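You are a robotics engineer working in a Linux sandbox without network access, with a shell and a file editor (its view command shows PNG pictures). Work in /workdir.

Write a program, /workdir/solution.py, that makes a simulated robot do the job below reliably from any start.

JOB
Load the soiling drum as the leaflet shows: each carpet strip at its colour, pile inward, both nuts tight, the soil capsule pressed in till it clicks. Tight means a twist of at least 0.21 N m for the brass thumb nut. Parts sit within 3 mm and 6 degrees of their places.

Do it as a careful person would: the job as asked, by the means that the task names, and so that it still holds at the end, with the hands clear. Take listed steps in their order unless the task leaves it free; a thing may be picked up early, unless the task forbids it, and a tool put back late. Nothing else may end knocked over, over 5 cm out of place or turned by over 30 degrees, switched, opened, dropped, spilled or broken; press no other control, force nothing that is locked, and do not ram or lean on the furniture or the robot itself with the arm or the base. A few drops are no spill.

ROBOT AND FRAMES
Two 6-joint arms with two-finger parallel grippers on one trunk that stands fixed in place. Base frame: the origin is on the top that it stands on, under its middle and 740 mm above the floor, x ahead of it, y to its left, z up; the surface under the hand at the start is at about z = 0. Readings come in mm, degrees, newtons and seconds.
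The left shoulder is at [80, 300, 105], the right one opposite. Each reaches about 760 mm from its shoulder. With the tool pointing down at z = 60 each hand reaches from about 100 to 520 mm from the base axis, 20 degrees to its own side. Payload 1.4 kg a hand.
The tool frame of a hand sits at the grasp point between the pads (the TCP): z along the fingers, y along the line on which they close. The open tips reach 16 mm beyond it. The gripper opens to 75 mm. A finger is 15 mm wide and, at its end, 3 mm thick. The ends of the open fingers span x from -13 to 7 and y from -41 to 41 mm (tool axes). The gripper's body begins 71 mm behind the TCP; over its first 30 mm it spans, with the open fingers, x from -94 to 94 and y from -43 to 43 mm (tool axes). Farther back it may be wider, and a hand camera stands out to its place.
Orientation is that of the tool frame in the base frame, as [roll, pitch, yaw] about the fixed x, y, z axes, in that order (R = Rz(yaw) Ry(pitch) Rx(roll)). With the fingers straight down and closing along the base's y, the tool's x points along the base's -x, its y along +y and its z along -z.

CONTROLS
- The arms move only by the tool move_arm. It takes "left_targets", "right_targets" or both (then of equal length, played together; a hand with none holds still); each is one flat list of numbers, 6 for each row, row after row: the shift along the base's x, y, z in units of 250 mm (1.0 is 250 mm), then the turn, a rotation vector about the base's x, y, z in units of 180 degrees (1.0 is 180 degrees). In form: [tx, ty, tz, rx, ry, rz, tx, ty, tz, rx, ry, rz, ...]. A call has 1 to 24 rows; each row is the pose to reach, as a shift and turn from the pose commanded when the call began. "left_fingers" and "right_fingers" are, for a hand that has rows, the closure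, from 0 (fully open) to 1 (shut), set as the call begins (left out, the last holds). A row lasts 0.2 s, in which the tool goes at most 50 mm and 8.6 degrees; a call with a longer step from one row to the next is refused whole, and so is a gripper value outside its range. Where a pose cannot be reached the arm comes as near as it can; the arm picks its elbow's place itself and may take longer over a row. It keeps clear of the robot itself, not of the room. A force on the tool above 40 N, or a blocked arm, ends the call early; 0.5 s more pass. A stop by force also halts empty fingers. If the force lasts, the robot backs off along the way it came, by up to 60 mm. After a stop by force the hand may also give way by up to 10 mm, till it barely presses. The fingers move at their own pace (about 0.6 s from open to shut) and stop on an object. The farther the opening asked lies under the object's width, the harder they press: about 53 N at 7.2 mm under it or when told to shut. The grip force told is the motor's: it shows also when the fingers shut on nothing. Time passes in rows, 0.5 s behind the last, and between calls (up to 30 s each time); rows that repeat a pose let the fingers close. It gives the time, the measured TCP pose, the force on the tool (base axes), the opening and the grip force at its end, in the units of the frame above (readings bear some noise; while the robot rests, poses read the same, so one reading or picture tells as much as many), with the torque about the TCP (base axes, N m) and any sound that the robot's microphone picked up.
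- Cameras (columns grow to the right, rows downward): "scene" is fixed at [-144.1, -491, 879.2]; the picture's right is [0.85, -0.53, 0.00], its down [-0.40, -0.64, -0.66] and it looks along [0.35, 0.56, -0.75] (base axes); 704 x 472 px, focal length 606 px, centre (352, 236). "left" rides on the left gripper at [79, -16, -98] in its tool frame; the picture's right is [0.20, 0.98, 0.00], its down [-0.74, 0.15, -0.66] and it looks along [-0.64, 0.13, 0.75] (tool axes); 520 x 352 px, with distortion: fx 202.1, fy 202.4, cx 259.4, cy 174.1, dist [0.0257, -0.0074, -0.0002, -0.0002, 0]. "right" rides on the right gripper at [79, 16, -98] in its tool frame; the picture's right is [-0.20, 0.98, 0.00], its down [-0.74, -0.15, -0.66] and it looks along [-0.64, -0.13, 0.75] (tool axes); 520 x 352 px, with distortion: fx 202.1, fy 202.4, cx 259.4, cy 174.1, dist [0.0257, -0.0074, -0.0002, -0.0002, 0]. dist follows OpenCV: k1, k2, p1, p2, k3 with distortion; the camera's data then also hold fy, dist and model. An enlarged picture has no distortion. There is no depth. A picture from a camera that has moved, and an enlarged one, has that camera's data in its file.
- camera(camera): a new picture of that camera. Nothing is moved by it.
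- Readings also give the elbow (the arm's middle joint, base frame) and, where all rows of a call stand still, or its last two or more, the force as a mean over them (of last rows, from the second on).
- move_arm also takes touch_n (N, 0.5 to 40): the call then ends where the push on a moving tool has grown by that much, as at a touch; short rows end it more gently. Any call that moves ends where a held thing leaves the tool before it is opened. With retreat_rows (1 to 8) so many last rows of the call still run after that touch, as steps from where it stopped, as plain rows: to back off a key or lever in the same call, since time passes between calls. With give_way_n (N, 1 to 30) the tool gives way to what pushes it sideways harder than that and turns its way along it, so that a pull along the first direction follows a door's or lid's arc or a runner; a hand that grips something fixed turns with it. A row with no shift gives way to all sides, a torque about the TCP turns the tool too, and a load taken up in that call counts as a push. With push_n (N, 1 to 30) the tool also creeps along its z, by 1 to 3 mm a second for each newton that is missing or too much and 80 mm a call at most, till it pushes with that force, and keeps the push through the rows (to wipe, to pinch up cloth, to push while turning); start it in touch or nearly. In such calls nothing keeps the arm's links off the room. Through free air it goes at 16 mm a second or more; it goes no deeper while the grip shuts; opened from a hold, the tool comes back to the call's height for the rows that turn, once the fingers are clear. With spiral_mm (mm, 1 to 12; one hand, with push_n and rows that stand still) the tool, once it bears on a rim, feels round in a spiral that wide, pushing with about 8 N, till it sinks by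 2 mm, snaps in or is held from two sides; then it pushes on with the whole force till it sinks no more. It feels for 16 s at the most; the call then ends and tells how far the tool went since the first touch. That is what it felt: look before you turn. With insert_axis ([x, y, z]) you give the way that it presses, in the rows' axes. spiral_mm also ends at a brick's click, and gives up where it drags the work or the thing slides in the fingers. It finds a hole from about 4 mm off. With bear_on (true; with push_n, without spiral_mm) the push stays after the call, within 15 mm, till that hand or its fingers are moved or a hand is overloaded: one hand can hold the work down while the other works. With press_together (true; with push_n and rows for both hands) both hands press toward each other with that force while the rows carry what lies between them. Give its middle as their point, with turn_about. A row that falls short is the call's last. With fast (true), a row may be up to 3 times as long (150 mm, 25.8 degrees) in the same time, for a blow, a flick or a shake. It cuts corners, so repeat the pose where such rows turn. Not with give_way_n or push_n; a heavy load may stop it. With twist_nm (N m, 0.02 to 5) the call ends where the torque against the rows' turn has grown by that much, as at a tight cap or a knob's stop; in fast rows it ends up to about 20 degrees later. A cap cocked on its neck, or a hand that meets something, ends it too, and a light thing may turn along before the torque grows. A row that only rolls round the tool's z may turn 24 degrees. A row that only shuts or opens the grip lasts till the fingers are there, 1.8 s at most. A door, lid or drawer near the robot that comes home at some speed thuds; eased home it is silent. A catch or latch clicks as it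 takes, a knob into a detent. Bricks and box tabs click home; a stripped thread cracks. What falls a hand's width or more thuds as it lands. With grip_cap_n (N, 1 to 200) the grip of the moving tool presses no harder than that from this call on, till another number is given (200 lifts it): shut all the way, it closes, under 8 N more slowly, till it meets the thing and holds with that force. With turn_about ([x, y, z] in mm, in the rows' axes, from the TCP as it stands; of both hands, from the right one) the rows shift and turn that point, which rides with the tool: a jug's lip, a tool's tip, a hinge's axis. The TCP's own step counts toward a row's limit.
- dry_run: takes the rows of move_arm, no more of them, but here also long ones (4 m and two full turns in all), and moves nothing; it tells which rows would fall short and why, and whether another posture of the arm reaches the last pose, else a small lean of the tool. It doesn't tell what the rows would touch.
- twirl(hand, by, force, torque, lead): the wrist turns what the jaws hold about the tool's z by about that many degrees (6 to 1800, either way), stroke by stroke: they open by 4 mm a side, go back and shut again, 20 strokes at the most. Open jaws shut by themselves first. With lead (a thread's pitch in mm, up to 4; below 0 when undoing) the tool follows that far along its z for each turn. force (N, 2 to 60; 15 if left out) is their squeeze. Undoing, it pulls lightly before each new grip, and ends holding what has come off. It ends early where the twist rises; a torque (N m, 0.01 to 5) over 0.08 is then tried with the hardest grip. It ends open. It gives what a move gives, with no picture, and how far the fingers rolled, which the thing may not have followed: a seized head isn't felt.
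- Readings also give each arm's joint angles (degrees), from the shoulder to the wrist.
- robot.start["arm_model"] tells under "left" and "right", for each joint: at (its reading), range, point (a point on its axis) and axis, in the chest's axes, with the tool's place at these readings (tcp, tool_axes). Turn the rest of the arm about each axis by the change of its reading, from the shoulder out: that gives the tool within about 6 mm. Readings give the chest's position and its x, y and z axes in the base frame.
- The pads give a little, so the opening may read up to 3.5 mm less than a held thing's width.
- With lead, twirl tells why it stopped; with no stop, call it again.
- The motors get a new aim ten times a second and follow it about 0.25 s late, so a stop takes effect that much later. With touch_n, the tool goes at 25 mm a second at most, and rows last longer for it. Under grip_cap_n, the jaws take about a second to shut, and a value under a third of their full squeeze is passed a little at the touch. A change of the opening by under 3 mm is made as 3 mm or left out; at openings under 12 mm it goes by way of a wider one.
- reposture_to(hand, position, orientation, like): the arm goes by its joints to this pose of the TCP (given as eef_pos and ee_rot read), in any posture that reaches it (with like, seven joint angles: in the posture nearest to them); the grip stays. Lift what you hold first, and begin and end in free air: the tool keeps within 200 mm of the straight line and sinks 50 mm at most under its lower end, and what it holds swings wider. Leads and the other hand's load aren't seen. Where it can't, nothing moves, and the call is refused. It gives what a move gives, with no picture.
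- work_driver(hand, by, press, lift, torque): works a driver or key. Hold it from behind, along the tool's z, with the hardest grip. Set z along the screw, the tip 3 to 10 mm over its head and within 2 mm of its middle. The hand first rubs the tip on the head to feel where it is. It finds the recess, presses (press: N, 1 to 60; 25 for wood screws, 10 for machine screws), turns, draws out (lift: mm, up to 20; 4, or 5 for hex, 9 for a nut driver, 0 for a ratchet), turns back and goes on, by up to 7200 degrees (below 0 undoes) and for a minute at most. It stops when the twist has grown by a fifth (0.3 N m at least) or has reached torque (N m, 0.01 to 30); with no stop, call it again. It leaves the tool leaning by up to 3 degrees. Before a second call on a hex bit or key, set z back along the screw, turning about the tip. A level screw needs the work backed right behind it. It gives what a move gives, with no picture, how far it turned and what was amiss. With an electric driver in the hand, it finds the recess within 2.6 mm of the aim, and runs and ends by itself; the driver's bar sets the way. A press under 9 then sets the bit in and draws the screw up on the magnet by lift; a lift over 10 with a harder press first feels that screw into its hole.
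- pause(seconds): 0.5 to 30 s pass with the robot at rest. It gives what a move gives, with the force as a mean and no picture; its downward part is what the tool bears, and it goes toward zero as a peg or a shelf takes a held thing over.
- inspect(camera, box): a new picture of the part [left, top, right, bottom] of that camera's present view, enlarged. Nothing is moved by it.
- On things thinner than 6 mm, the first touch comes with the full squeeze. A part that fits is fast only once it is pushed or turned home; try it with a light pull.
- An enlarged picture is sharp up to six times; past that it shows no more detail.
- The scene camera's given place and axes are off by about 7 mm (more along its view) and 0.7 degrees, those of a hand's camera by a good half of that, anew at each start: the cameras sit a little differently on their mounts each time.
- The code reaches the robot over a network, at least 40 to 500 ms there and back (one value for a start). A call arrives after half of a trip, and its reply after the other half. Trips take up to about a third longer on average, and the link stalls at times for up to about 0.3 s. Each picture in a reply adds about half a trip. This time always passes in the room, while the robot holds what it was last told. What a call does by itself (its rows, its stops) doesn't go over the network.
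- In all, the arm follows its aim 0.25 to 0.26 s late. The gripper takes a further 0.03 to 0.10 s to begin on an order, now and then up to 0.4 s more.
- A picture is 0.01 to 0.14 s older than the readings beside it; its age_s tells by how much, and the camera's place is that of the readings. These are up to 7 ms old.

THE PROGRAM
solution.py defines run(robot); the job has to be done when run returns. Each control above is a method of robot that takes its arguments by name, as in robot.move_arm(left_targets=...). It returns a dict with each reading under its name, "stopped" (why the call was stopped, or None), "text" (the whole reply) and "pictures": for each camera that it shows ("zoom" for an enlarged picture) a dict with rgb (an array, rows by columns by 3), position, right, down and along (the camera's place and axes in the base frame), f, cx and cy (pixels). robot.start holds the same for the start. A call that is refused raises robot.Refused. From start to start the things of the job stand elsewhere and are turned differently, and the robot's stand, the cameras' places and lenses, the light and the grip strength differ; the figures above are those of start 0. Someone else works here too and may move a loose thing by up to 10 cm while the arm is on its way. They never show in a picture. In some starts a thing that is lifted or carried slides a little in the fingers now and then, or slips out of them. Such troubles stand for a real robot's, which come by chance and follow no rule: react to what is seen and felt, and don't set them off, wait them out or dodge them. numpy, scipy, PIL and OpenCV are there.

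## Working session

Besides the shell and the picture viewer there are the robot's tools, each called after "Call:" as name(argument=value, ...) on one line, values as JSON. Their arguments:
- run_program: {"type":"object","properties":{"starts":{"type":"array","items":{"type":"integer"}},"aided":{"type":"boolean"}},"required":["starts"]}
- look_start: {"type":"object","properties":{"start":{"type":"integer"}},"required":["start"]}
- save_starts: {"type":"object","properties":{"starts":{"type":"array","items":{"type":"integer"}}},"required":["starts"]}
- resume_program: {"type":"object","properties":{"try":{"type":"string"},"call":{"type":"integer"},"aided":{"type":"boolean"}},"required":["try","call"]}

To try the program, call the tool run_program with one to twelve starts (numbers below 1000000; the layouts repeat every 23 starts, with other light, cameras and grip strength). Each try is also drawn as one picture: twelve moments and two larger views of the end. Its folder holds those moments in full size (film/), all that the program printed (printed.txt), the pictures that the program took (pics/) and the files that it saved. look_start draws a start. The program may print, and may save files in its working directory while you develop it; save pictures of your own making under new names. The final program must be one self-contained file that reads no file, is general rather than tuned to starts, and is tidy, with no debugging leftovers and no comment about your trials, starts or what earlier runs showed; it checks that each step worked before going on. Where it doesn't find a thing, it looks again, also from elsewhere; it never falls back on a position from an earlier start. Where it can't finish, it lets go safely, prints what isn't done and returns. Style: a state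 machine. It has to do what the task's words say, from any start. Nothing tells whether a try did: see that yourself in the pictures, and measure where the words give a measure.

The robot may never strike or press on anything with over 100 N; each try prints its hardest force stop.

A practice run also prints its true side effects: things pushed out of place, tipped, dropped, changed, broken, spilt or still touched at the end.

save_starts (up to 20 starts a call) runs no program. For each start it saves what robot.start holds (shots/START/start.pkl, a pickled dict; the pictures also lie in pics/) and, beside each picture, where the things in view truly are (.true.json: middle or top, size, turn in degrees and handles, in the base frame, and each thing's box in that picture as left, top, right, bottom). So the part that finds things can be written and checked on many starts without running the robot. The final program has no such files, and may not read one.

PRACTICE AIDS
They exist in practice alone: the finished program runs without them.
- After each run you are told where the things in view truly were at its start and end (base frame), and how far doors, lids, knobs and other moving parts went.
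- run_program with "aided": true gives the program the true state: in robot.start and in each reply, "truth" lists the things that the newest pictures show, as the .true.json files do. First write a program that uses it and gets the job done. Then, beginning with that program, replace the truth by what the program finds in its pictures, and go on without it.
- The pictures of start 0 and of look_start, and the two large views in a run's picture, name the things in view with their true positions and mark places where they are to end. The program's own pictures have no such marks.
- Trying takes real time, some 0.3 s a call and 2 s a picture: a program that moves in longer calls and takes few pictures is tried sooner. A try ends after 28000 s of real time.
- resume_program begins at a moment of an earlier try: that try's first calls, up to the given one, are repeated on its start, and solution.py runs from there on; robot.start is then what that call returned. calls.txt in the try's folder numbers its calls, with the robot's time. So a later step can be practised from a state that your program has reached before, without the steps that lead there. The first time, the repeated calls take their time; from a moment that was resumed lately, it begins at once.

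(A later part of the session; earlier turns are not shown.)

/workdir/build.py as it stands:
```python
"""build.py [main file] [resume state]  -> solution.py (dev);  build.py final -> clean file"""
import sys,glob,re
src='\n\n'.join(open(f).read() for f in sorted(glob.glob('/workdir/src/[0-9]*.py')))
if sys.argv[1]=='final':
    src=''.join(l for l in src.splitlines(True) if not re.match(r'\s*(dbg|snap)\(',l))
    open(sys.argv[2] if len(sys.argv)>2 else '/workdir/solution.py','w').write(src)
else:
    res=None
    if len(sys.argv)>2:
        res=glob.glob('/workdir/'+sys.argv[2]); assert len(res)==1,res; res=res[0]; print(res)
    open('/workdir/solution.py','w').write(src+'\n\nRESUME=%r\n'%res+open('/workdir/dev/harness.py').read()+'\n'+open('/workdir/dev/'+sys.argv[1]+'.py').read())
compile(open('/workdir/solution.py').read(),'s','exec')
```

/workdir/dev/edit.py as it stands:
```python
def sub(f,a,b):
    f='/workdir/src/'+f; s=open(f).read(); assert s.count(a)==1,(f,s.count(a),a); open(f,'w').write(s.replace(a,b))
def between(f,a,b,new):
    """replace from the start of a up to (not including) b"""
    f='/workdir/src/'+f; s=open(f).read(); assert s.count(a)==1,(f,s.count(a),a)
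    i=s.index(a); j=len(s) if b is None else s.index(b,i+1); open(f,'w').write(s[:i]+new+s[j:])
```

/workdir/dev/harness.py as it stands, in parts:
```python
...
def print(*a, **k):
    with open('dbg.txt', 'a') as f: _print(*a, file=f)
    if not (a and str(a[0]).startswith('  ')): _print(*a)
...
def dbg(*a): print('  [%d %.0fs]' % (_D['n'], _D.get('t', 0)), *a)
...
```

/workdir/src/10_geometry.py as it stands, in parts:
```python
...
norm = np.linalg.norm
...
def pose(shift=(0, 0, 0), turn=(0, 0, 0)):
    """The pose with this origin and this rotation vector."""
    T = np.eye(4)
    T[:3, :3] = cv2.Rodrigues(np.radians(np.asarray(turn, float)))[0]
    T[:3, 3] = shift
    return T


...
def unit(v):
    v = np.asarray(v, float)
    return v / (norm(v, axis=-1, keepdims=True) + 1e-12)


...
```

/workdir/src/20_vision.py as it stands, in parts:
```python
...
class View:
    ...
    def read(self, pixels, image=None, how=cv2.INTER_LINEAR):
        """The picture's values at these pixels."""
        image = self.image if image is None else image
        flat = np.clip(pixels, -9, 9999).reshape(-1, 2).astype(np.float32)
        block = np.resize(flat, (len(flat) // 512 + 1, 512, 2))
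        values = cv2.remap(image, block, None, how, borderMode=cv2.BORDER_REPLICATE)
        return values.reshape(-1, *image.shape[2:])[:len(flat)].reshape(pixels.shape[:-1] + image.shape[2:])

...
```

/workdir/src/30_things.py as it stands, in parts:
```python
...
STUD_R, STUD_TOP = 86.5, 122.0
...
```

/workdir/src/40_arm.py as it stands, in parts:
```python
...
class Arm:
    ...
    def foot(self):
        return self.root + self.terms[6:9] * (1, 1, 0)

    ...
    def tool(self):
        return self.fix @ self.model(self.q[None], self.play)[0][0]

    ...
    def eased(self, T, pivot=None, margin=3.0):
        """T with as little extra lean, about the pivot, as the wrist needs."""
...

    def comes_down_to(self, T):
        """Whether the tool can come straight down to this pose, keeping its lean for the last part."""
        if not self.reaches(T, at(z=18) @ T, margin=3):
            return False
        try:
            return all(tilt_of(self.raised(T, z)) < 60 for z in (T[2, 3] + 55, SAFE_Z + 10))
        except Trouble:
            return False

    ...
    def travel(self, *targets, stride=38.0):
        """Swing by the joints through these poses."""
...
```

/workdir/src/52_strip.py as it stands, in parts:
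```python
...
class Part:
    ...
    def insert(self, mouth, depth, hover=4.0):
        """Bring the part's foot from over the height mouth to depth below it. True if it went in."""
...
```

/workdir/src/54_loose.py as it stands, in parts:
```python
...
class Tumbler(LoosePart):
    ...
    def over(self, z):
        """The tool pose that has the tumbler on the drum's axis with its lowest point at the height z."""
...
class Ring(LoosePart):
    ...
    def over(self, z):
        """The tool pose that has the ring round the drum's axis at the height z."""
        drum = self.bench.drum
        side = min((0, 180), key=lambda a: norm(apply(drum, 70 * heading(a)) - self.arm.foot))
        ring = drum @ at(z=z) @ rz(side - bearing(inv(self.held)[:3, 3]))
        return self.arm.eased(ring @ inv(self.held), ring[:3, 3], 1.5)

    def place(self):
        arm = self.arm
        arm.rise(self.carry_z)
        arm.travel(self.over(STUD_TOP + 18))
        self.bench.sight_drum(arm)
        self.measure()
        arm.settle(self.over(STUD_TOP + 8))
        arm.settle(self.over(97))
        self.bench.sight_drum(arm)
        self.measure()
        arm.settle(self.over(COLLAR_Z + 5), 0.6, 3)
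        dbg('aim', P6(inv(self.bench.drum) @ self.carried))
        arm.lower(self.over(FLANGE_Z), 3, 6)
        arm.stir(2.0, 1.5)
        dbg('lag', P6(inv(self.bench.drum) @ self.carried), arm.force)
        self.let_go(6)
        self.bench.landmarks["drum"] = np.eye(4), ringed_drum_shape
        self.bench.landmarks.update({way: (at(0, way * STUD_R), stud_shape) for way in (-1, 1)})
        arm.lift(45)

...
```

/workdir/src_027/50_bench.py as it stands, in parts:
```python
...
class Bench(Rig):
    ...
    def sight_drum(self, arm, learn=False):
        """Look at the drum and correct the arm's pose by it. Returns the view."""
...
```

```bash
cd /workdir && python3 - <<'E'
import sys
sys.path.insert(0,'dev')
from edit import *
sub('40_arm.py','''    def comes_down_to(self, T):''','''    def drawn_in(self, radius):
        """The tool's pose, brought in to this distance from the foot."""
        out = (self.tool[:3, 3] - self.foot) * (1, 1, 0)
        return self.eased(pose(unit(out) * min(0, radius - norm(out))) @ self.tool)

    def comes_down_to(self, T):''')
sub('54_loose.py','''        arm.travel(self.over(STUD_TOP + 18))
        self.bench.sight_drum(arm)
''','''        arm.travel(arm.drawn_in(270), self.over(STUD_TOP + 18))
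        self.bench.sight_drum(arm)
''')
E
cat > dev/summ.py <<'E'
import sys,glob,re
for d in sorted(glob.glob('/workdir/runs/%s_*'%sys.argv[1])):
    s=open(d+'/dbg.txt').read()
    notes=[l for l in s.splitlines() if not l.startswith(' ')]
    ev=re.findall(r'\[(\d+)\] (?:heard: (?!snap)(.*)|stopped: (.*left the tool))',s)
    print(d.split('/')[-1],notes,ev)
E
python3 build.py all
```

```text
(no output)
```

Call:
run_program(starts=[134,135,136,137,138,139,140,141,142,143,144,145])

```text
start 134: the program ran to its end; ended at 1031 s after 657 calls; force stops 0; side effects: none; picture: runs/036_start134/film.png
truly, at the start (base frame, mm): cream carpet strip middle [312.0, 285.0, 48.0], turned -90.0 degrees; red carpet strip middle [312.0, 375.0, 48.0], turned -90.0 degrees; cream carpet strip middle [358.0, 285.0, 48.0], turned -90.0 degrees; red carpet strip middle [358.0, 375.0, 48.0], turned -90.0 degrees; cream carpet strip middle [404.0, 285.0, 48.0], turned -90.0 degrees; red carpet strip middle [404.0, 375.0, 48.0], turned -90.0 degrees; studded tumbler middle [149.0, -141.0, 19.0], turned -74.0 degrees; orange seal ring middle [470.0, 517.0, 8.0], turned -85.0 degrees; clear drum lid middle [370.0, -158.0, 17.0], turned -93.0 degrees; brass thumb nut middle [226.0, -93.0, 10.0], turned -76.0 degrees; brass thumb nut middle [183.0, -34.0, 10.0], turned -110.0 degrees; soil capsule middle [240.0, 440.0, 34.0], turned -90.0 degrees; notebook middle [575.0, -370.0, 7.0], turned -86.0 degrees; soiling drum middle [295.0, 110.0, 61.0], turned -90.0 degrees; leaflet middle [588.0, 83.0, 133.0], turned -90.0 degrees
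truly, at the end (base frame, mm): cream carpet strip middle [269.0, 66.0, 49.0], turned 150.0 degrees; red carpet strip middle [244.0, 110.0, 49.0], turned 90.0 degrees; cream carpet strip middle [269.0, 154.0, 49.0], turned 30.0 degrees; red carpet strip middle [321.0, 66.0, 49.0], turned -150.0 degrees; cream carpet strip middle [346.0, 110.0, 49.0], turned -90.0 degrees; red carpet strip middle [320.0, 155.0, 49.0], turned -30.0 degrees; studded tumbler middle [294.0, 109.0, 25.0], turned 28.0 degrees; orange seal ring middle [296.0, 110.0, 86.0], turned -133.0 degrees; clear drum lid middle [296.0, 109.0, 111.0], turned -90.0 degrees; brass thumb nut middle [295.0, 23.0, 112.0], turned -48.0 degrees; brass thumb nut middle [295.0, 197.0, 112.0], turned -134.0 degrees; soil capsule middle [296.0, 109.0, 119.0], turned -166.0 degrees; soiling drum middle [295.0, 110.0, 61.0], turned -90.0 degrees; notebook middle [575.0, -370.0, 7.0], turned -86.0 degrees
soil capsule, secure: it is not pressed home
real 1670 s cpu 38 s calls 657 robot 1031 s

start 135: the program ran to its end; ended at 1069 s after 647 calls; force stops 0; side effects: none; picture: runs/036_start135/film.png
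truly, at the start (base frame, mm): cream carpet strip middle [312.0, 285.0, 48.0], turned -90.0 degrees; red carpet strip middle [312.0, 375.0, 48.0], turned -90.0 degrees; cream carpet strip middle [358.0, 285.0, 48.0], turned -90.0 degrees; red carpet strip middle [358.0, 375.0, 48.0], turned -90.0 degrees; cream carpet strip middle [404.0, 285.0, 48.0], turned -90.0 degrees; red carpet strip middle [404.0, 375.0, 48.0], turned -90.0 degrees; studded tumbler middle [125.0, -185.0, 19.0], turned -99.0 degrees; orange seal ring middle [315.0, 567.0, 8.0], turned -92.0 degrees; clear drum lid middle [365.0, -140.0, 17.0], turned -90.0 degrees; brass thumb nut middle [200.0, -58.0, 10.0], turned -106.0 degrees; brass thumb nut middle [147.0, -90.0, 10.0], turned -51.0 degrees; soil capsule middle [240.0, 440.0, 34.0], turned -90.0 degrees; leaflet middle [563.0, 201.0, 133.0], turned -90.0 degrees; notebook middle [575.0, -370.0, 7.0], turned -86.0 degrees; soiling drum middle [295.0, 110.0, 61.0], turned -90.0 degrees
truly, at the end (base frame, mm): cream carpet strip middle [269.0, 66.0, 49.0], turned 150.0 degrees; red carpet strip middle [244.0, 111.0, 49.0], turned 90.0 degrees; cream carpet strip middle [269.0, 154.0, 49.0], turned 30.0 degrees; red carpet strip middle [320.0, 65.0, 49.0], turned -150.0 degrees; cream carpet strip middle [346.0, 110.0, 49.0], turned -90.0 degrees; red carpet strip middle [321.0, 154.0, 49.0], turned -30.0 degrees; studded tumbler middle [295.0, 110.0, 25.0], turned -91.0 degrees; orange seal ring middle [295.0, 111.0, 86.0], turned -132.0 degrees; clear drum lid middle [295.0, 109.0, 111.0], turned -90.0 degrees; brass thumb nut middle [295.0, 23.0, 112.0], turned -78.0 degrees; brass thumb nut middle [295.0, 197.0, 112.0], turned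 -75.0 degrees; soil capsule middle [295.0, 109.0, 118.0], turned -169.0 degrees; soiling drum middle [295.0, 110.0, 61.0], turned -90.0 degrees; leaflet middle [563.0, 201.0, 133.0], turned -90.0 degrees; notebook middle [575.0, -370.0, 7.0], turned -86.0 degrees
seal ring, pick: it is no longer where it was
real 1719 s cpu 33 s calls 647 robot 1069 s

start 136: the program ran to its end; ended at 1041 s after 653 calls; force stops 0; side effects: none; picture: runs/036_start136/film.png
truly, at the start (base frame, mm): cream carpet strip middle [312.0, 285.0, 48.0], turned -90.0 degrees; red carpet strip middle [312.0, 375.0, 48.0], turned -90.0 degrees; cream carpet strip middle [358.0, 285.0, 48.0], turned -90.0 degrees; red carpet strip middle [358.0, 375.0, 48.0], turned -90.0 degrees; cream carpet strip middle [404.0, 285.0, 48.0], turned -90.0 degrees; red carpet strip middle [404.0, 375.0, 48.0], turned -90.0 degrees; studded tumbler middle [137.0, -224.0, 19.0], turned -91.0 degrees; orange seal ring middle [389.0, 564.0, 8.0], turned -94.0 degrees; clear drum lid middle [365.0, -140.0, 17.0], turned -90.0 degrees; brass thumb nut middle [156.0, -25.0, 10.0], turned -57.0 degrees; brass thumb nut middle [108.0, -109.0, 10.0], turned -98.0 degrees; soil capsule middle [240.0, 440.0, 34.0], turned -90.0 degrees; notebook middle [575.0, -370.0, 7.0], turned -86.0 degrees; soiling drum middle [295.0, 110.0, 61.0], turned -90.0 degrees; leaflet middle [584.0, 117.0, 133.0], turned -88.0 degrees
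truly, at the end (base frame, mm): cream carpet strip middle [269.0, 66.0, 49.0], turned 150.0 degrees; red carpet strip middle [244.0, 110.0, 49.0], turned 90.0 degrees; cream carpet strip middle [269.0, 154.0, 49.0], turned 30.0 degrees; red carpet strip middle [320.0, 66.0, 49.0], turned -150.0 degrees; cream carpet strip middle [346.0, 111.0, 49.0], turned -90.0 degrees; red carpet strip middle [321.0, 154.0, 49.0], turned -30.0 degrees; studded tumbler middle [295.0, 108.0, 25.0], turned 27.0 degrees; orange seal ring middle [296.0, 111.0, 86.0], turned -168.0 degrees; clear drum lid middle [294.0, 109.0, 111.0], turned -90.0 degrees; brass thumb nut middle [295.0, 23.0, 112.0], turned -19.0 degrees; brass thumb nut middle [295.0, 197.0, 112.0], turned -123.0 degrees; soil capsule middle [294.0, 109.0, 118.0], turned -167.0 degrees; soiling drum middle [295.0, 110.0, 61.0], turned -90.0 degrees; notebook middle [575.0, -370.0, 7.0], turned -86.0 degrees; leaflet middle [584.0, 117.0, 133.0], turned -88.0 degrees
red strip 2, place: it sticks in its slot
real 1711 s cpu 39 s calls 653 robot 1041 s

start 137: the program ran to its end; ended at 889 s after 596 calls; force stops 0; side effects: none; picture: runs/036_start137/film.png
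truly, at the start (base frame, mm): cream carpet strip middle [312.0, 285.0, 48.0], turned -90.0 degrees; red carpet strip middle [312.0, 375.0, 48.0], turned -90.0 degrees; cream carpet strip middle [358.0, 285.0, 48.0], turned -90.0 degrees; red carpet strip middle [358.0, 375.0, 48.0], turned -90.0 degrees; cream carpet strip middle [404.0, 285.0, 48.0], turned -90.0 degrees; red carpet strip middle [404.0, 375.0, 48.0], turned -90.0 degrees; studded tumbler middle [208.0, -227.0, 19.0], turned -63.0 degrees; orange seal ring middle [440.0, 520.0, 8.0], turned -81.0 degrees; clear drum lid middle [365.0, -140.0, 17.0], turned -90.0 degrees; brass thumb nut middle [126.0, 26.0, 10.0], turned -94.0 degrees; brass thumb nut middle [139.0, -116.0, 10.0], turned -106.0 degrees; soil capsule middle [240.0, 440.0, 34.0], turned -90.0 degrees; notebook middle [575.0, -370.0, 7.0], turned -86.0 degrees; soiling drum middle [295.0, 110.0, 61.0], turned -90.0 degrees; leaflet middle [579.0, 113.0, 133.0], turned -90.0 degrees
truly, at the end (base frame, mm): cream carpet strip middle [269.0, 66.0, 49.0], turned 150.0 degrees; red carpet strip middle [244.0, 110.0, 49.0], turned 90.0 degrees; cream carpet strip middle [269.0, 154.0, 49.0], turned 30.0 degrees; red carpet strip middle [320.0, 66.0, 49.0], turned -150.0 degrees; cream carpet strip middle [346.0, 111.0, 49.0], turned -90.0 degrees; red carpet strip middle [320.0, 154.0, 49.0], turned -30.0 degrees; studded tumbler middle [295.0, 111.0, 25.0], turned -91.0 degrees; orange seal ring middle [295.0, 111.0, 86.0], turned -130.0 degrees; clear drum lid middle [296.0, 109.0, 111.0], turned -90.0 degrees; brass thumb nut middle [295.0, 197.0, 112.0], turned -118.0 degrees; brass thumb nut middle [295.0, 23.0, 112.0], turned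 -64.0 degrees; soil capsule middle [296.0, 109.0, 118.0], turned -169.0 degrees; soiling drum middle [295.0, 110.0, 61.0], turned -90.0 degrees; notebook middle [575.0, -370.0, 7.0], turned -86.0 degrees; leaflet middle [579.0, 113.0, 133.0], turned -90.0 degrees
real 1560 s cpu 33 s calls 596 robot 889 s

start 138: the program ran to its end; ended at 945 s after 631 calls; force stops 0; side effects: none; picture: runs/036_start138/film.png
truly, at the start (base frame, mm): cream carpet strip middle [312.0, 285.0, 48.0], turned -90.0 degrees; red carpet strip middle [312.0, 375.0, 48.0], turned -90.0 degrees; cream carpet strip middle [358.0, 285.0, 48.0], turned -90.0 degrees; red carpet strip middle [358.0, 375.0, 48.0], turned -90.0 degrees; cream carpet strip middle [404.0, 285.0, 48.0], turned -90.0 degrees; red carpet strip middle [404.0, 375.0, 48.0], turned -90.0 degrees; studded tumbler middle [182.0, -219.0, 19.0], turned -75.0 degrees; orange seal ring middle [385.0, 550.0, 8.0], turned -78.0 degrees; clear drum lid middle [365.0, -140.0, 17.0], turned -90.0 degrees; brass thumb nut middle [187.0, -66.0, 10.0], turned -84.0 degrees; brass thumb nut middle [127.0, -92.0, 10.0], turned -62.0 degrees; leaflet middle [557.0, 214.0, 133.0], turned -91.0 degrees; notebook middle [575.0, -370.0, 7.0], turned -86.0 degrees; soiling drum middle [295.0, 110.0, 61.0], turned -90.0 degrees
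truly, at the end (base frame, mm): cream carpet strip middle [269.0, 66.0, 49.0], turned 150.0 degrees; red carpet strip middle [244.0, 110.0, 49.0], turned 90.0 degrees; cream carpet strip middle [269.0, 154.0, 49.0], turned 30.0 degrees; red carpet strip middle [321.0, 66.0, 49.0], turned -150.0 degrees; cream carpet strip middle [346.0, 110.0, 49.0], turned -90.0 degrees; red carpet strip middle [320.0, 155.0, 49.0], turned -30.0 degrees; studded tumbler middle [299.0, 113.0, 25.0], turned -90.0 degrees; orange seal ring middle [295.0, 109.0, 86.0], turned -162.0 degrees; clear drum lid middle [295.0, 109.0, 111.0], turned -90.0 degrees; brass thumb nut middle [295.0, 23.0, 112.0], turned -62.0 degrees; brass thumb nut middle [295.0, 197.0, 112.0], turned -77.0 degrees; soil capsule middle [296.0, 109.0, 118.0], turned -168.0 degrees; soiling drum middle [295.0, 110.0, 61.0], turned -90.0 degrees; leaflet middle [557.0, 214.0, 133.0], turned -91.0 degrees; notebook middle [575.0, -370.0, 7.0], turned -86.0 degrees
seal ring, pick: it is no longer where it was
real 1637 s cpu 37 s calls 631 robot 945 s

start 139: the program ran to its end; ended at 983 s after 636 calls; force stops 0; side effects: none; picture: runs/036_start139/film.png
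truly, at the start (base frame, mm): cream carpet strip middle [312.0, 285.0, 48.0], turned -90.0 degrees; red carpet strip middle [312.0, 375.0, 48.0], turned -90.0 degrees; cream carpet strip middle [358.0, 285.0, 48.0], turned -90.0 degrees; red carpet strip middle [358.0, 375.0, 48.0], turned -90.0 degrees; cream carpet strip middle [404.0, 285.0, 48.0], turned -90.0 degrees; red carpet strip middle [404.0, 375.0, 48.0], turned -90.0 degrees; studded tumbler middle [125.0, -109.0, 19.0], turned -118.0 degrees; orange seal ring middle [383.0, 538.0, 8.0], turned -92.0 degrees; clear drum lid middle [374.0, -139.0, 17.0], turned -91.0 degrees; brass thumb nut middle [138.0, 39.0, 10.0], turned -102.0 degrees; brass thumb nut middle [239.0, -129.0, 10.0], turned -107.0 degrees; soil capsule middle [240.0, 440.0, 34.0], turned -90.0 degrees; notebook middle [575.0, -370.0, 7.0], turned -86.0 degrees; soiling drum middle [295.0, 110.0, 61.0], turned -90.0 degrees; leaflet middle [588.0, 110.0, 133.0], turned -90.0 degrees
truly, at the end (base frame, mm): cream carpet strip middle [270.0, 65.0, 49.0], turned 150.0 degrees; red carpet strip middle [243.0, 109.0, 49.0], turned 90.0 degrees; cream carpet strip middle [270.0, 155.0, 49.0], turned 30.0 degrees; red carpet strip middle [320.0, 66.0, 49.0], turned -150.0 degrees; cream carpet strip middle [346.0, 110.0, 49.0], turned -90.0 degrees; red carpet strip middle [321.0, 155.0, 49.0], turned -30.0 degrees; studded tumbler middle [295.0, 111.0, 25.0], turned -90.0 degrees; orange seal ring middle [294.0, 109.0, 86.0], turned -178.0 degrees; clear drum lid middle [295.0, 109.0, 111.0], turned -90.0 degrees; brass thumb nut middle [295.0, 23.0, 112.0], turned -67.0 degrees; brass thumb nut middle [295.0, 197.0, 112.0],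 turned -134.0 degrees; soil capsule middle [295.0, 109.0, 118.0], turned -170.0 degrees; soiling drum middle [295.0, 110.0, 61.0], turned -90.0 degrees; notebook middle [575.0, -370.0, 7.0], turned -86.0 degrees; leaflet middle [588.0, 110.0, 133.0], turned -90.0 degrees
real 1599 s cpu 41 s calls 636 robot 983 s

start 140: the program ran to its end; ended at 962 s after 604 calls; force stops 0; side effects: none; picture: runs/036_start140/film.png
truly, at the start (base frame, mm): cream carpet strip middle [312.0, 285.0, 48.0], turned -90.0 degrees; red carpet strip middle [312.0, 375.0, 48.0], turned -90.0 degrees; cream carpet strip middle [358.0, 285.0, 48.0], turned -90.0 degrees; red carpet strip middle [358.0, 375.0, 48.0], turned -90.0 degrees; cream carpet strip middle [404.0, 285.0, 48.0], turned -90.0 degrees; red carpet strip middle [404.0, 375.0, 48.0], turned -90.0 degrees; studded tumbler middle [121.0, -130.0, 19.0], turned -123.0 degrees; orange seal ring middle [265.0, 565.0, 8.0], turned -104.0 degrees; clear drum lid middle [367.0, -151.0, 17.0], turned -89.0 degrees; brass thumb nut middle [157.0, 48.0, 10.0], turned -60.0 degrees; brass thumb nut middle [207.0, -136.0, 10.0], turned -109.0 degrees; soil capsule middle [240.0, 440.0, 34.0], turned -90.0 degrees; notebook middle [575.0, -370.0, 7.0], turned -86.0 degrees; soiling drum middle [295.0, 110.0, 61.0], turned -90.0 degrees; leaflet middle [585.0, 111.0, 133.0], turned -90.0 degrees
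truly, at the end (base frame, mm): cream carpet strip middle [269.0, 66.0, 49.0], turned 150.0 degrees; red carpet strip middle [244.0, 111.0, 49.0], turned 90.0 degrees; cream carpet strip middle [269.0, 154.0, 49.0], turned 30.0 degrees; red carpet strip middle [320.0, 66.0, 49.0], turned -150.0 degrees; cream carpet strip middle [346.0, 110.0, 49.0], turned -90.0 degrees; red carpet strip middle [321.0, 154.0, 49.0], turned -30.0 degrees; studded tumbler middle [294.0, 111.0, 25.0], turned -94.0 degrees; orange seal ring middle [295.0, 111.0, 86.0], turned 168.0 degrees; clear drum lid middle [295.0, 109.0, 111.0], turned -90.0 degrees; brass thumb nut middle [295.0, 197.0, 112.0], turned -62.0 degrees; brass thumb nut middle [295.0, 23.0, 112.0], turned -73.0 degrees; soil capsule middle [295.0, 109.0, 118.0], turned -168.0 degrees; soiling drum middle [295.0, 110.0, 61.0], turned -90.0 degrees; notebook middle [575.0, -370.0, 7.0], turned -86.0 degrees; leaflet middle [585.0, 111.0, 133.0], turned -90.0 degrees
real 1632 s cpu 32 s calls 604 robot 961 s

start 141: the program ran to its end; ended at 1018 s after 672 calls; force stops 0; side effects: none; picture: runs/036_start141/film.png
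truly, at the start (base frame, mm): cream carpet strip middle [312.0, 285.0, 48.0], turned -90.0 degrees; red carpet strip middle [312.0, 375.0, 48.0], turned -90.0 degrees; cream carpet strip middle [358.0, 285.0, 48.0], turned -90.0 degrees; red carpet strip middle [358.0, 375.0, 48.0], turned -90.0 degrees; cream carpet strip middle [404.0, 285.0, 48.0], turned -90.0 degrees; red carpet strip middle [404.0, 375.0, 48.0], turned -90.0 degrees; studded tumbler middle [190.0, -215.0, 19.0], turned -87.0 degrees; orange seal ring middle [408.0, 562.0, 8.0], turned -112.0 degrees; clear drum lid middle [369.0, -165.0, 17.0], turned -92.0 degrees; brass thumb nut middle [117.0, -29.0, 10.0], turned -75.0 degrees; brass thumb nut middle [168.0, -89.0, 10.0], turned -63.0 degrees; soil capsule middle [240.0, 440.0, 34.0], turned -90.0 degrees; leaflet middle [558.0, 179.0, 133.0], turned -83.0 degrees; notebook middle [575.0, -370.0, 7.0], turned -86.0 degrees; soiling drum middle [295.0, 110.0, 61.0], turned -90.0 degrees
truly, at the end (base frame, mm): cream carpet strip middle [270.0, 66.0, 49.0], turned 150.0 degrees; red carpet strip middle [244.0, 111.0, 49.0], turned 90.0 degrees; cream carpet strip middle [269.0, 154.0, 49.0], turned 30.0 degrees; red carpet strip middle [320.0, 65.0, 49.0], turned -150.0 degrees; cream carpet strip middle [346.0, 110.0, 49.0], turned -90.0 degrees; red carpet strip middle [322.0, 154.0, 49.0], turned -30.0 degrees; studded tumbler middle [295.0, 111.0, 25.0], turned -94.0 degrees; orange seal ring middle [295.0, 110.0, 86.0], turned 175.0 degrees; clear drum lid middle [295.0, 109.0, 111.0], turned -90.0 degrees; brass thumb nut middle [295.0, 197.0, 112.0], turned -83.0 degrees; brass thumb nut middle [295.0, 23.0, 112.0], turned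 -20.0 degrees; soil capsule middle [295.0, 109.0, 118.0], turned -170.0 degrees; soiling drum middle [295.0, 110.0, 61.0], turned -90.0 degrees; leaflet middle [558.0, 179.0, 133.0], turned -83.0 degrees; notebook middle [575.0, -370.0, 7.0], turned -86.0 degrees
lid, pick: it is no longer where it was
real 1775 s cpu 34 s calls 672 robot 1018 s

start 142: the program ran to its end; ended at 1037 s after 617 calls; force stops 0; side effects: none; picture: runs/036_start142/film.png
truly, at the start (base frame, mm): cream carpet strip middle [312.0, 285.0, 48.0], turned -90.0 degrees; red carpet strip middle [312.0, 375.0, 48.0], turned -90.0 degrees; cream carpet strip middle [358.0, 285.0, 48.0], turned -90.0 degrees; red carpet strip middle [358.0, 375.0, 48.0], turned -90.0 degrees; cream carpet strip middle [404.0, 285.0, 48.0], turned -90.0 degrees; red carpet strip middle [404.0, 375.0, 48.0], turned -90.0 degrees; studded tumbler middle [141.0, -91.0, 19.0], turned -87.0 degrees; orange seal ring middle [399.0, 551.0, 8.0], turned -97.0 degrees; clear drum lid middle [369.0, -157.0, 17.0], turned -88.0 degrees; brass thumb nut middle [209.0, -22.0, 10.0], turned -74.0 degrees; brass thumb nut middle [204.0, -114.0, 10.0], turned -95.0 degrees; soil capsule middle [240.0, 440.0, 34.0], turned -90.0 degrees; notebook middle [575.0, -370.0, 7.0], turned -86.0 degrees; soiling drum middle [295.0, 110.0, 61.0], turned -90.0 degrees; leaflet middle [588.0, 110.0, 133.0], turned -90.0 degrees
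truly, at the end (base frame, mm): cream carpet strip middle [269.0, 66.0, 49.0], turned 150.0 degrees; red carpet strip middle [244.0, 111.0, 49.0], turned 90.0 degrees; cream carpet strip middle [269.0, 154.0, 49.0], turned 30.0 degrees; red carpet strip middle [321.0, 66.0, 49.0], turned -150.0 degrees; cream carpet strip middle [346.0, 110.0, 49.0], turned -90.0 degrees; red carpet strip middle [320.0, 154.0, 49.0], turned -30.0 degrees; studded tumbler middle [295.0, 109.0, 25.0], turned 30.0 degrees; orange seal ring middle [294.0, 110.0, 86.0], turned -169.0 degrees; clear drum lid middle [294.0, 111.0, 111.0], turned -90.0 degrees; brass thumb nut middle [295.0, 197.0, 112.0], turned -107.0 degrees; brass thumb nut middle [295.0, 23.0, 112.0], turned -61.0 degrees; soil capsule middle [294.0, 111.0, 118.0], turned -166.0 degrees; soiling drum middle [295.0, 110.0, 61.0], turned -90.0 degrees; notebook middle [575.0, -370.0, 7.0], turned -86.0 degrees
real 1697 s cpu 37 s calls 617 robot 1037 s

start 143: the program ran to its end; ended at 950 s after 614 calls; force stops 0; side effects: none; picture: runs/036_start143/film.png
truly, at the start (base frame, mm): cream carpet strip middle [312.0, 285.0, 48.0], turned -90.0 degrees; red carpet strip middle [312.0, 375.0, 48.0], turned -90.0 degrees; cream carpet strip middle [358.0, 285.0, 48.0], turned -90.0 degrees; red carpet strip middle [358.0, 375.0, 48.0], turned -90.0 degrees; cream carpet strip middle [404.0, 285.0, 48.0], turned -90.0 degrees; red carpet strip middle [404.0, 375.0, 48.0], turned -90.0 degrees; studded tumbler middle [167.0, -215.0, 19.0], turned -61.0 degrees; orange seal ring middle [316.0, 555.0, 8.0], turned -93.0 degrees; clear drum lid middle [365.0, -140.0, 17.0], turned -90.0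 degrees; brass thumb nut middle [94.0, 19.0, 10.0], turned -66.0 degrees; brass thumb nut middle [234.0, -78.0, 10.0], turned -106.0 degrees; soil capsule middle [240.0, 440.0, 34.0], turned -90.0 degrees; notebook middle [575.0, -370.0, 7.0], turned -86.0 degrees; soiling drum middle [295.0, 110.0, 61.0], turned -90.0 degrees; leaflet middle [586.0, 57.0, 133.0], turned -90.0 degrees
truly, at the end (base frame, mm): cream carpet strip middle [269.0, 66.0, 49.0], turned 150.0 degrees; red carpet strip middle [244.0, 110.0, 49.0], turned 90.0 degrees; cream carpet strip middle [270.0, 155.0, 49.0], turned 30.0 degrees; red carpet strip middle [320.0, 66.0, 49.0], turned -150.0 degrees; cream carpet strip middle [346.0, 110.0, 49.0], turned -90.0 degrees; red carpet strip middle [321.0, 154.0, 49.0], turned -30.0 degrees; studded tumbler middle [295.0, 108.0, 25.0], turned 28.0 degrees; orange seal ring middle [295.0, 109.0, 86.0], turned -173.0 degrees; clear drum lid middle [296.0, 109.0, 111.0], turned -90.0 degrees; brass thumb nut middle [295.0, 197.0, 112.0], turned -139.0 degrees; brass thumb nut middle [295.0, 23.0, 112.0], turned -80.0 degrees; soil capsule middle [296.0, 109.0, 118.0], turned -169.0 degrees; soiling drum middle [295.0, 110.0, 61.0], turned -90.0 degrees; notebook middle [575.0, -370.0, 7.0], turned -86.0 degrees
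real 1544 s cpu 33 s calls 614 robot 950 s

start 144: the program ran to its end; ended at 905 s after 596 calls; force stops 0; side effects: none; picture: runs/036_start144/film.png
truly, at the start (base frame, mm): cream carpet strip middle [312.0, 285.0, 48.0], turned -90.0 degrees; red carpet strip middle [312.0, 375.0, 48.0], turned -90.0 degrees; cream carpet strip middle [358.0, 285.0, 48.0], turned -90.0 degrees; red carpet strip middle [358.0, 375.0, 48.0], turned -90.0 degrees; cream carpet strip middle [404.0, 285.0, 48.0], turned -90.0 degrees; red carpet strip middle [404.0, 375.0, 48.0], turned -90.0 degrees; studded tumbler middle [136.0, -100.0, 19.0], turned -82.0 degrees; orange seal ring middle [489.0, 519.0, 8.0], turned -70.0 degrees; clear drum lid middle [375.0, -132.0, 17.0], turned -88.0 degrees; brass thumb nut middle [104.0, 48.0, 10.0], turned -102.0 degrees; brass thumb nut middle [230.0, -39.0, 10.0], turned -104.0 degrees; soil capsule middle [240.0, 440.0, 34.0], turned -90.0 degrees; notebook middle [575.0, -370.0, 7.0], turned -86.0 degrees; soiling drum middle [295.0, 110.0, 61.0], turned -90.0 degrees; leaflet middle [588.0, 110.0, 133.0], turned -90.0 degrees
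truly, at the end (base frame, mm): cream carpet strip middle [269.0, 66.0, 49.0], turned 150.0 degrees; red carpet strip middle [244.0, 110.0, 49.0], turned 90.0 degrees; cream carpet strip middle [269.0, 154.0, 49.0], turned 30.0 degrees; red carpet strip middle [320.0, 65.0, 49.0], turned -150.0 degrees; cream carpet strip middle [346.0, 110.0, 49.0], turned -90.0 degrees; red carpet strip middle [321.0, 154.0, 49.0], turned -30.0 degrees; studded tumbler middle [295.0, 108.0, 25.0], turned 29.0 degrees; orange seal ring middle [294.0, 110.0, 86.0], turned -132.0 degrees; clear drum lid middle [296.0, 110.0, 111.0], turned -90.0 degrees; brass thumb nut middle [295.0, 197.0, 112.0], turned -148.0 degrees; brass thumb nut middle [295.0, 23.0, 112.0], turned -86.0 degrees; soil capsule middle [296.0, 110.0, 118.0], turned -168.0 degrees; soiling drum middle [295.0, 110.0, 61.0], turned -90.0 degrees; notebook middle [575.0, -370.0, 7.0], turned -86.0 degrees; leaflet middle [588.0, 110.0, 133.0], turned -90.0 degrees
real 1567 s cpu 30 s calls 596 robot 905 s

start 145: the program ran to its end; ended at 956 s after 592 calls; force stops 0; side effects: none; picture: runs/036_start145/film.png
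truly, at the start (base frame, mm): cream carpet strip middle [312.0, 285.0, 48.0], turned -90.0 degrees; red carpet strip middle [312.0, 375.0, 48.0], turned -90.0 degrees; cream carpet strip middle [358.0, 285.0, 48.0], turned -90.0 degrees; red carpet strip middle [358.0, 375.0, 48.0], turned -90.0 degrees; cream carpet strip middle [404.0, 285.0, 48.0], turned -90.0 degrees; red carpet strip middle [404.0, 375.0, 48.0], turned -90.0 degrees; studded tumbler middle [208.0, -232.0, 19.0], turned -100.0 degrees; orange seal ring middle [371.0, 531.0, 8.0], turned -96.0 degrees; clear drum lid middle [366.0, -153.0, 17.0], turned -89.0 degrees; brass thumb nut middle [156.0, -22.0, 10.0], turned -83.0 degrees; brass thumb nut middle [114.0, -83.0, 10.0], turned -89.0 degrees; soil capsule middle [240.0, 440.0, 34.0], turned -90.0 degrees; leaflet middle [554.0, 201.0, 133.0], turned -83.0 degrees; notebook middle [575.0, -370.0, 7.0], turned -86.0 degrees; soiling drum middle [295.0, 110.0, 61.0], turned -90.0 degrees
truly, at the end (base frame, mm): cream carpet strip middle [269.0, 66.0, 49.0], turned 150.0 degrees; red carpet strip middle [244.0, 111.0, 49.0], turned 90.0 degrees; cream carpet strip middle [269.0, 154.0, 49.0], turned 30.0 degrees; red carpet strip middle [320.0, 66.0, 49.0], turned -150.0 degrees; cream carpet strip middle [346.0, 111.0, 49.0], turned -90.0 degrees; red carpet strip middle [320.0, 155.0, 49.0], turned -30.0 degrees; studded tumbler middle [294.0, 111.0, 25.0], turned -91.0 degrees; orange seal ring middle [295.0, 111.0, 86.0], turned -137.0 degrees; clear drum lid middle [295.0, 109.0, 111.0], turned -90.0 degrees; brass thumb nut middle [295.0, 23.0, 112.0], turned -50.0 degrees; brass thumb nut middle [295.0, 197.0, 112.0], turned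 -101.0 degrees; soil capsule middle [295.0, 109.0, 118.0], turned -165.0 degrees; soiling drum middle [295.0, 110.0, 61.0], turned -90.0 degrees; leaflet middle [554.0, 201.0, 133.0], turned -83.0 degrees; notebook middle [575.0, -370.0, 7.0], turned -86.0 degrees
real 1564 s cpu 33 s calls 592 robot 956 s
```

```bash
cd /workdir; F='stopped\|every row\|would fall\|stops so far'; sed -n '/== pick tumbler/,/== find seal/p' runs/036_start138/dbg.txt | grep -v "$F" | cut -c1-170; sed -n '/== secure soil/,$p' runs/036_start134/dbg.txt | cut -c1-150; grep -B10 -A12 "sticks in" runs/036_start136/dbg.txt | cut -c1-170;  for s in runs/036_*; do echo $s $(sed -n '/== place tumbler/,/== find seal/p' $s/dbg.txt | grep "lag\|check \[" | cut -d']' -f2- | tr -s ' '); done
```

```text
  [211 309s] == pick tumbler
  [215 316s] fit tumbler [ 186.07 -224.39    0.22   -0.07    0.03   31.65] [-5.48  1.77  0.22] 53 0.95
  [217 318s] fit tumbler [ 185.31 -225.12    0.62   -0.23   -0.01   31.39] [-1.03 -0.23  0.62] 52 0.96
  [220 322s] take tumbler 42.2 [ 0.46  0.51  0.82  0.11 -0.21  0.34]
  [221 323s] == place tumbler
  [225 330s] drum right [ 2.26 -0.    1.03  0.26 -0.13 -0.11] 150 0.81 0.15
  [226 330s] held [-0.5  -0.64 -0.96 -0.6   0.78 -1.49] 0.91 0.4427099376349685 42.2
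  [230 336s] drum right [-4.08 -2.25 -0.94 -0.25  0.03  0.06] 95 0.47 0.16
  [231 336s] drum right [-4.1  -2.28 -0.97 -0.27  0.05  0.06] 98 0.48 0.16
  [236 342s] lag [-2.4 -5.  -4.1] [ 1.53  0.43  8.08 -1.03  0.63 14.84] 2.702322185057497 50.08057667573928
  [238 345s] == check tumbler
  [242 355s] drum left [-0.1   1.13  0.49 -0.1   0.02  0.05] 150 0.94 0.31
  [243 355s] check [ 5.21  2.2  -1.63 -0.11  0.38 15.69] 54 0.96
  [243 355s] == secure tumbler
  [243 355s] == find seal ring
  [607 968s] == secure soil capsule
  [610 974s] capsule [  0.66  -0.67 173.87  -0.39  -1.09   0.  ] 0.93
  [614 977s] capsule [  0.12  -1.39 173.77  -0.33  -0.64  -0.  ] 0.91
  [616 980s] [  1.42  -2.21 172.39] [ 0.9 -0.7  3.6] 12.278684212044212
  [617 981s] [  1.56  -2.12 171.68] [0.7 0.4 6.5] 12.880761714106072
  [618 983s] [  1.88  -2.74 171.01] [-1.5  1.3  7. ] 13.7729846196969
  [619 984s] [  2.19  -2.39 170.46] [-0.5 -0.1 10.7] 14.667023527035003
  [620 985s] [  2.24  -2.67 170.1 ] [-1.3  1.5 13. ] 15.565898582632677
  [621 986s] [  1.75  -1.79 163.53] [-0.5  0.7 13.5] 14.77913253997811
  [622 988s] [  1.75  -1.85 163.29] [-0.9  1.1 14.4] 15.4629631889356
  [623 989s] [  1.97  -2.17 162.75] [-1.5  0.5 19.2] 15.859862704592834
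  [624 990s] [  2.28  -1.93 162.37] [-2.   2.1 19.2] 16.555442083521243
  [625 992s] [  1.71  -2.66 161.15] [-3.   1.  21.4] 17.055420329293593
  [626 993s] [  2.31  -2.75 159.08] [-2.9  2.9 23.7] 17.25372850289355
  [627 994s] [  1.45  -2.38 157.57] [-4.2  2.4 25. ] 17.75054283506394
  [628 995s] [  1.28  -2.13 156.8 ] [-3.8  2.6 28.1] 17.949954765135296
  [632 1000s] drum left [-0.25 -0.07  0.15  0.17  0.06 -0.18] 244 0.59 0.18
  [633 1000s] capsule [  0.43   0.31 163.89  -0.04   0.54  -0.  ] 1.0
soil capsule, secure: it is not pressed home
  [633 1000s] == recover soil capsule
  [635 1003s] == check soil capsule
  [638 1006s] drum left [-0.   -0.86 -0.02 -0.17 -0.04  0.04] 255 0.61 0.19
  [639 1006s] capsule [  0.29   0.32 164.13   0.11   0.42  -0.  ] 1.0
  [639 1006s] == secure soil capsule
  [642 1012s] capsule [  1.03   1.05 163.87   0.24   0.72   0.  ] 0.93
  [643 1012s] capsule [  0.98   1.09 163.89  -0.03   0.55   0.  ] 0.93
  [645 1016s] [  1.39  -0.29 163.71] [ 0.6 -0.3  5.7] 8.30763509411912
  [646 1017s] [  1.18  -0.19 163.28] [ 1.4 -1.1 10. ] 8.803156513791086
  [647 1018s] [  1.72  -0.7  163.  ] [ 0.1 -0.2 11. ] 9.70072301940731
  [648 1019s] [  2.54  -1.11 162.85] [-0.8 -0.7 13.7] 10.797360507569936
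  [649 1021s] [  2.45  -1.31 162.09] [-0.4  0.1 16.5] 11.094610574524493
   [650] heard: snap
  [650 1022s] [  1.8   -0.85 148.07] [-1.2  0.5  9.1] 9.712704986867497
  [655 1028s] drum left [ 0.22  0.9  -0.03  0.11  0.04 -0.02] 248 0.61 0.19
  [656 1028s] capsule [  0.03   0.23 149.     0.4   -0.4    0.  ] 1.0
  [656 1028s] == stop 
real 1670 s cpu 38 s calls 657 robot 1031 s
  [157 250s] take red strip 2 9.7 [ 0.4   0.06 -0.85 -0.01 -0.11  0.1 ]
  [158 252s] == place red strip 2
  [162 258s] drum left [-0.23  0.01 -0.19  0.02 -0.02  0.02] 152 0.83 0.17
  [163 258s] held [-0.32 -0.19 -5.6  -4.97 -0.2   0.17] [ -0.    -7.64 -91.27] 0.52 9.5
  [167 263s] aim [ 0.18  0.91  0.71  0.14 -0.03  0.07]
   [169] stopped: stopped in row 5 (left hand): the force on the tool changed by as much as was asked; the commanded pose now lies on the row's line, as far along as the 
   [169] stopped in row 5 (left hand): the force on the tool changed by as much as was asked; the commanded pose now lies on the row's line, as far along as the tool got
   [170] stopped: stopped in row 4 (left hand): the force on the tool changed by as much as was asked; the commanded pose now lies on the row's line, as far along as the 
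   [170] stopped in row 4 (left hand): the force on the tool changed by as much as was asked; the commanded pose now lies on the row's line, as far along as the tool got
  [170 268s] down 45 21.267152882638243 [-0.2  1.  -0.6]
red strip 2, place: it sticks in its slot
  [170 268s] == recover red strip 2
  [172 271s] == place red strip 2
  [175 274s] drum left [ 0.12  0.04 -0.03 -0.04 -0.07  0.  ] 160 0.85 0.17
  [176 274s] held [-0.09 -0.9   3.22 -0.97  0.16 -0.03] [ -0.34  -2.36 -82.76] 0.48 9.5
  [180 279s] aim [ 0.   -0.83  0.63 -0.32 -0.18 -0.05]
  [182 283s] down 45 1.1104170728689553 [ 0.6 -0.1 -0.1]
  [183 286s] down 11.075178512163575 -1.2684165496910254 [0.6 0.4 0.2]
  [185 289s] == check red strip 2
  [186 289s] drum left [-0.23 -0.04  0.02 -0.09  0.   -0.06] 192 0.92 0.13
  [187 289s] check [-0.47  0.88 -0.04 -0.23  0.02 -0.16] 0.8888888888888888 red
  [188 291s] == secure red strip 2
  [188 291s] == find red strip 3
runs/036_start134 lag [-0.7 0.4 -0.6] [ -0.53 -0.23 10.3 0.49 0.39 135.12] 4.625971036064385 50.55395996585451 check [-0.01 -0.36 -1.54 0.01 0.23 12.76] 55 1.0
runs/036_start135 lag [ 0. 0.2 -1.7] [-0.13 -0.82 9.2 -5.41 -3.26 15.08] 3.0748732730482615 50.124648245072535 check [ 0.76 -1.28 -1.37 0.04 0.16 14.43] 54 0.98
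runs/036_start136 lag [-2.5 1.5 -0.4] [ 0.03 -0.35 10.88 0.91 -0.03 135.06] 4.665926371746906 51.06827823419695 check [ 0.39 -1.48 -1.4 -0.03 0.23 12.27] 55 1.0
runs/036_start137 lag [ 0. -1.2 -1.3] [ 0.44 -0.41 9.61 3.52 -1.1 14.95] 2.91476288611986 51.10316828036253 check [ 1.54 -0.32 -1.76 -0.13 0.27 13.86] 55 1.0
runs/036_start138 lag [-2.4 -5. -4.1] [ 1.53 0.43 8.08 -1.03 0.63 14.84] 2.702322185057497 50.08057667573928 check [ 5.21 2.2 -1.63 -0.11 0.38 15.69] 54 0.96
runs/036_start139 lag [-0.4 0.3 -1.7] [ 0.16 -0.29 13.22 -0.12 0.45 15.13] 7.939426091827563 50.14756648683006 check [ 1.51 -0.32 -1.11 0.04 0.24 14.37] 55 1.0
runs/036_start140 lag [-1.6 -1.9 -0.8] [ 0.07 -0.35 10.12 -0.09 -0.07 15.15] 4.215954945155858 50.81053958734653 check [-0.33 -0.06 -1.56 -0.21 0.25 11.25] 55 0.98
runs/036_start141 lag [-2.2 1.8 -0.3] [-0.5 0.53 10.92 0.57 0.71 14.98] 4.4991846846726204 51.14821482113951 check [ 1. -0.19 -1.23 0.07 0.13 10.89] 55 1.0
runs/036_start142 lag [ 0.8 -1.3 -2.3] [ 0.07 0.6 10.75 0.82 -0.62 135.1 ] 4.625642135931315 50.92400562162913 check [ 0.42 -0.11 -1.7 -0.18 0.23 14.85] 54 0.98
runs/036_start143 lag [-0.1 1.4 -0.9] [ -0.09 -0.34 7.17 0.35 -5.92 135.07] 2.5 49.30126963039754 check [ 0.5 -1.2 -1.31 -0.09 0.25 13.55] 55 1.0
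runs/036_start144 lag [-0.7 -0.3 -1.7] [ 0.44 -0.09 10.28 1.09 0.04 135.07] 3.983523585134826 51.07986058210913 check [ 0.86 -0.94 -1.24 -0.17 0.19 14.81] 52 0.95
runs/036_start145 lag [-0.2 -0.7 -1.7] [-0.11 0.37 10.15 -0.09 -0.22 15.02] 3.5827185844984086 51.4595276378462 check [ 0.4 -0.24 -1.48 -0.13 0.33 14.05] 55 1.0
```

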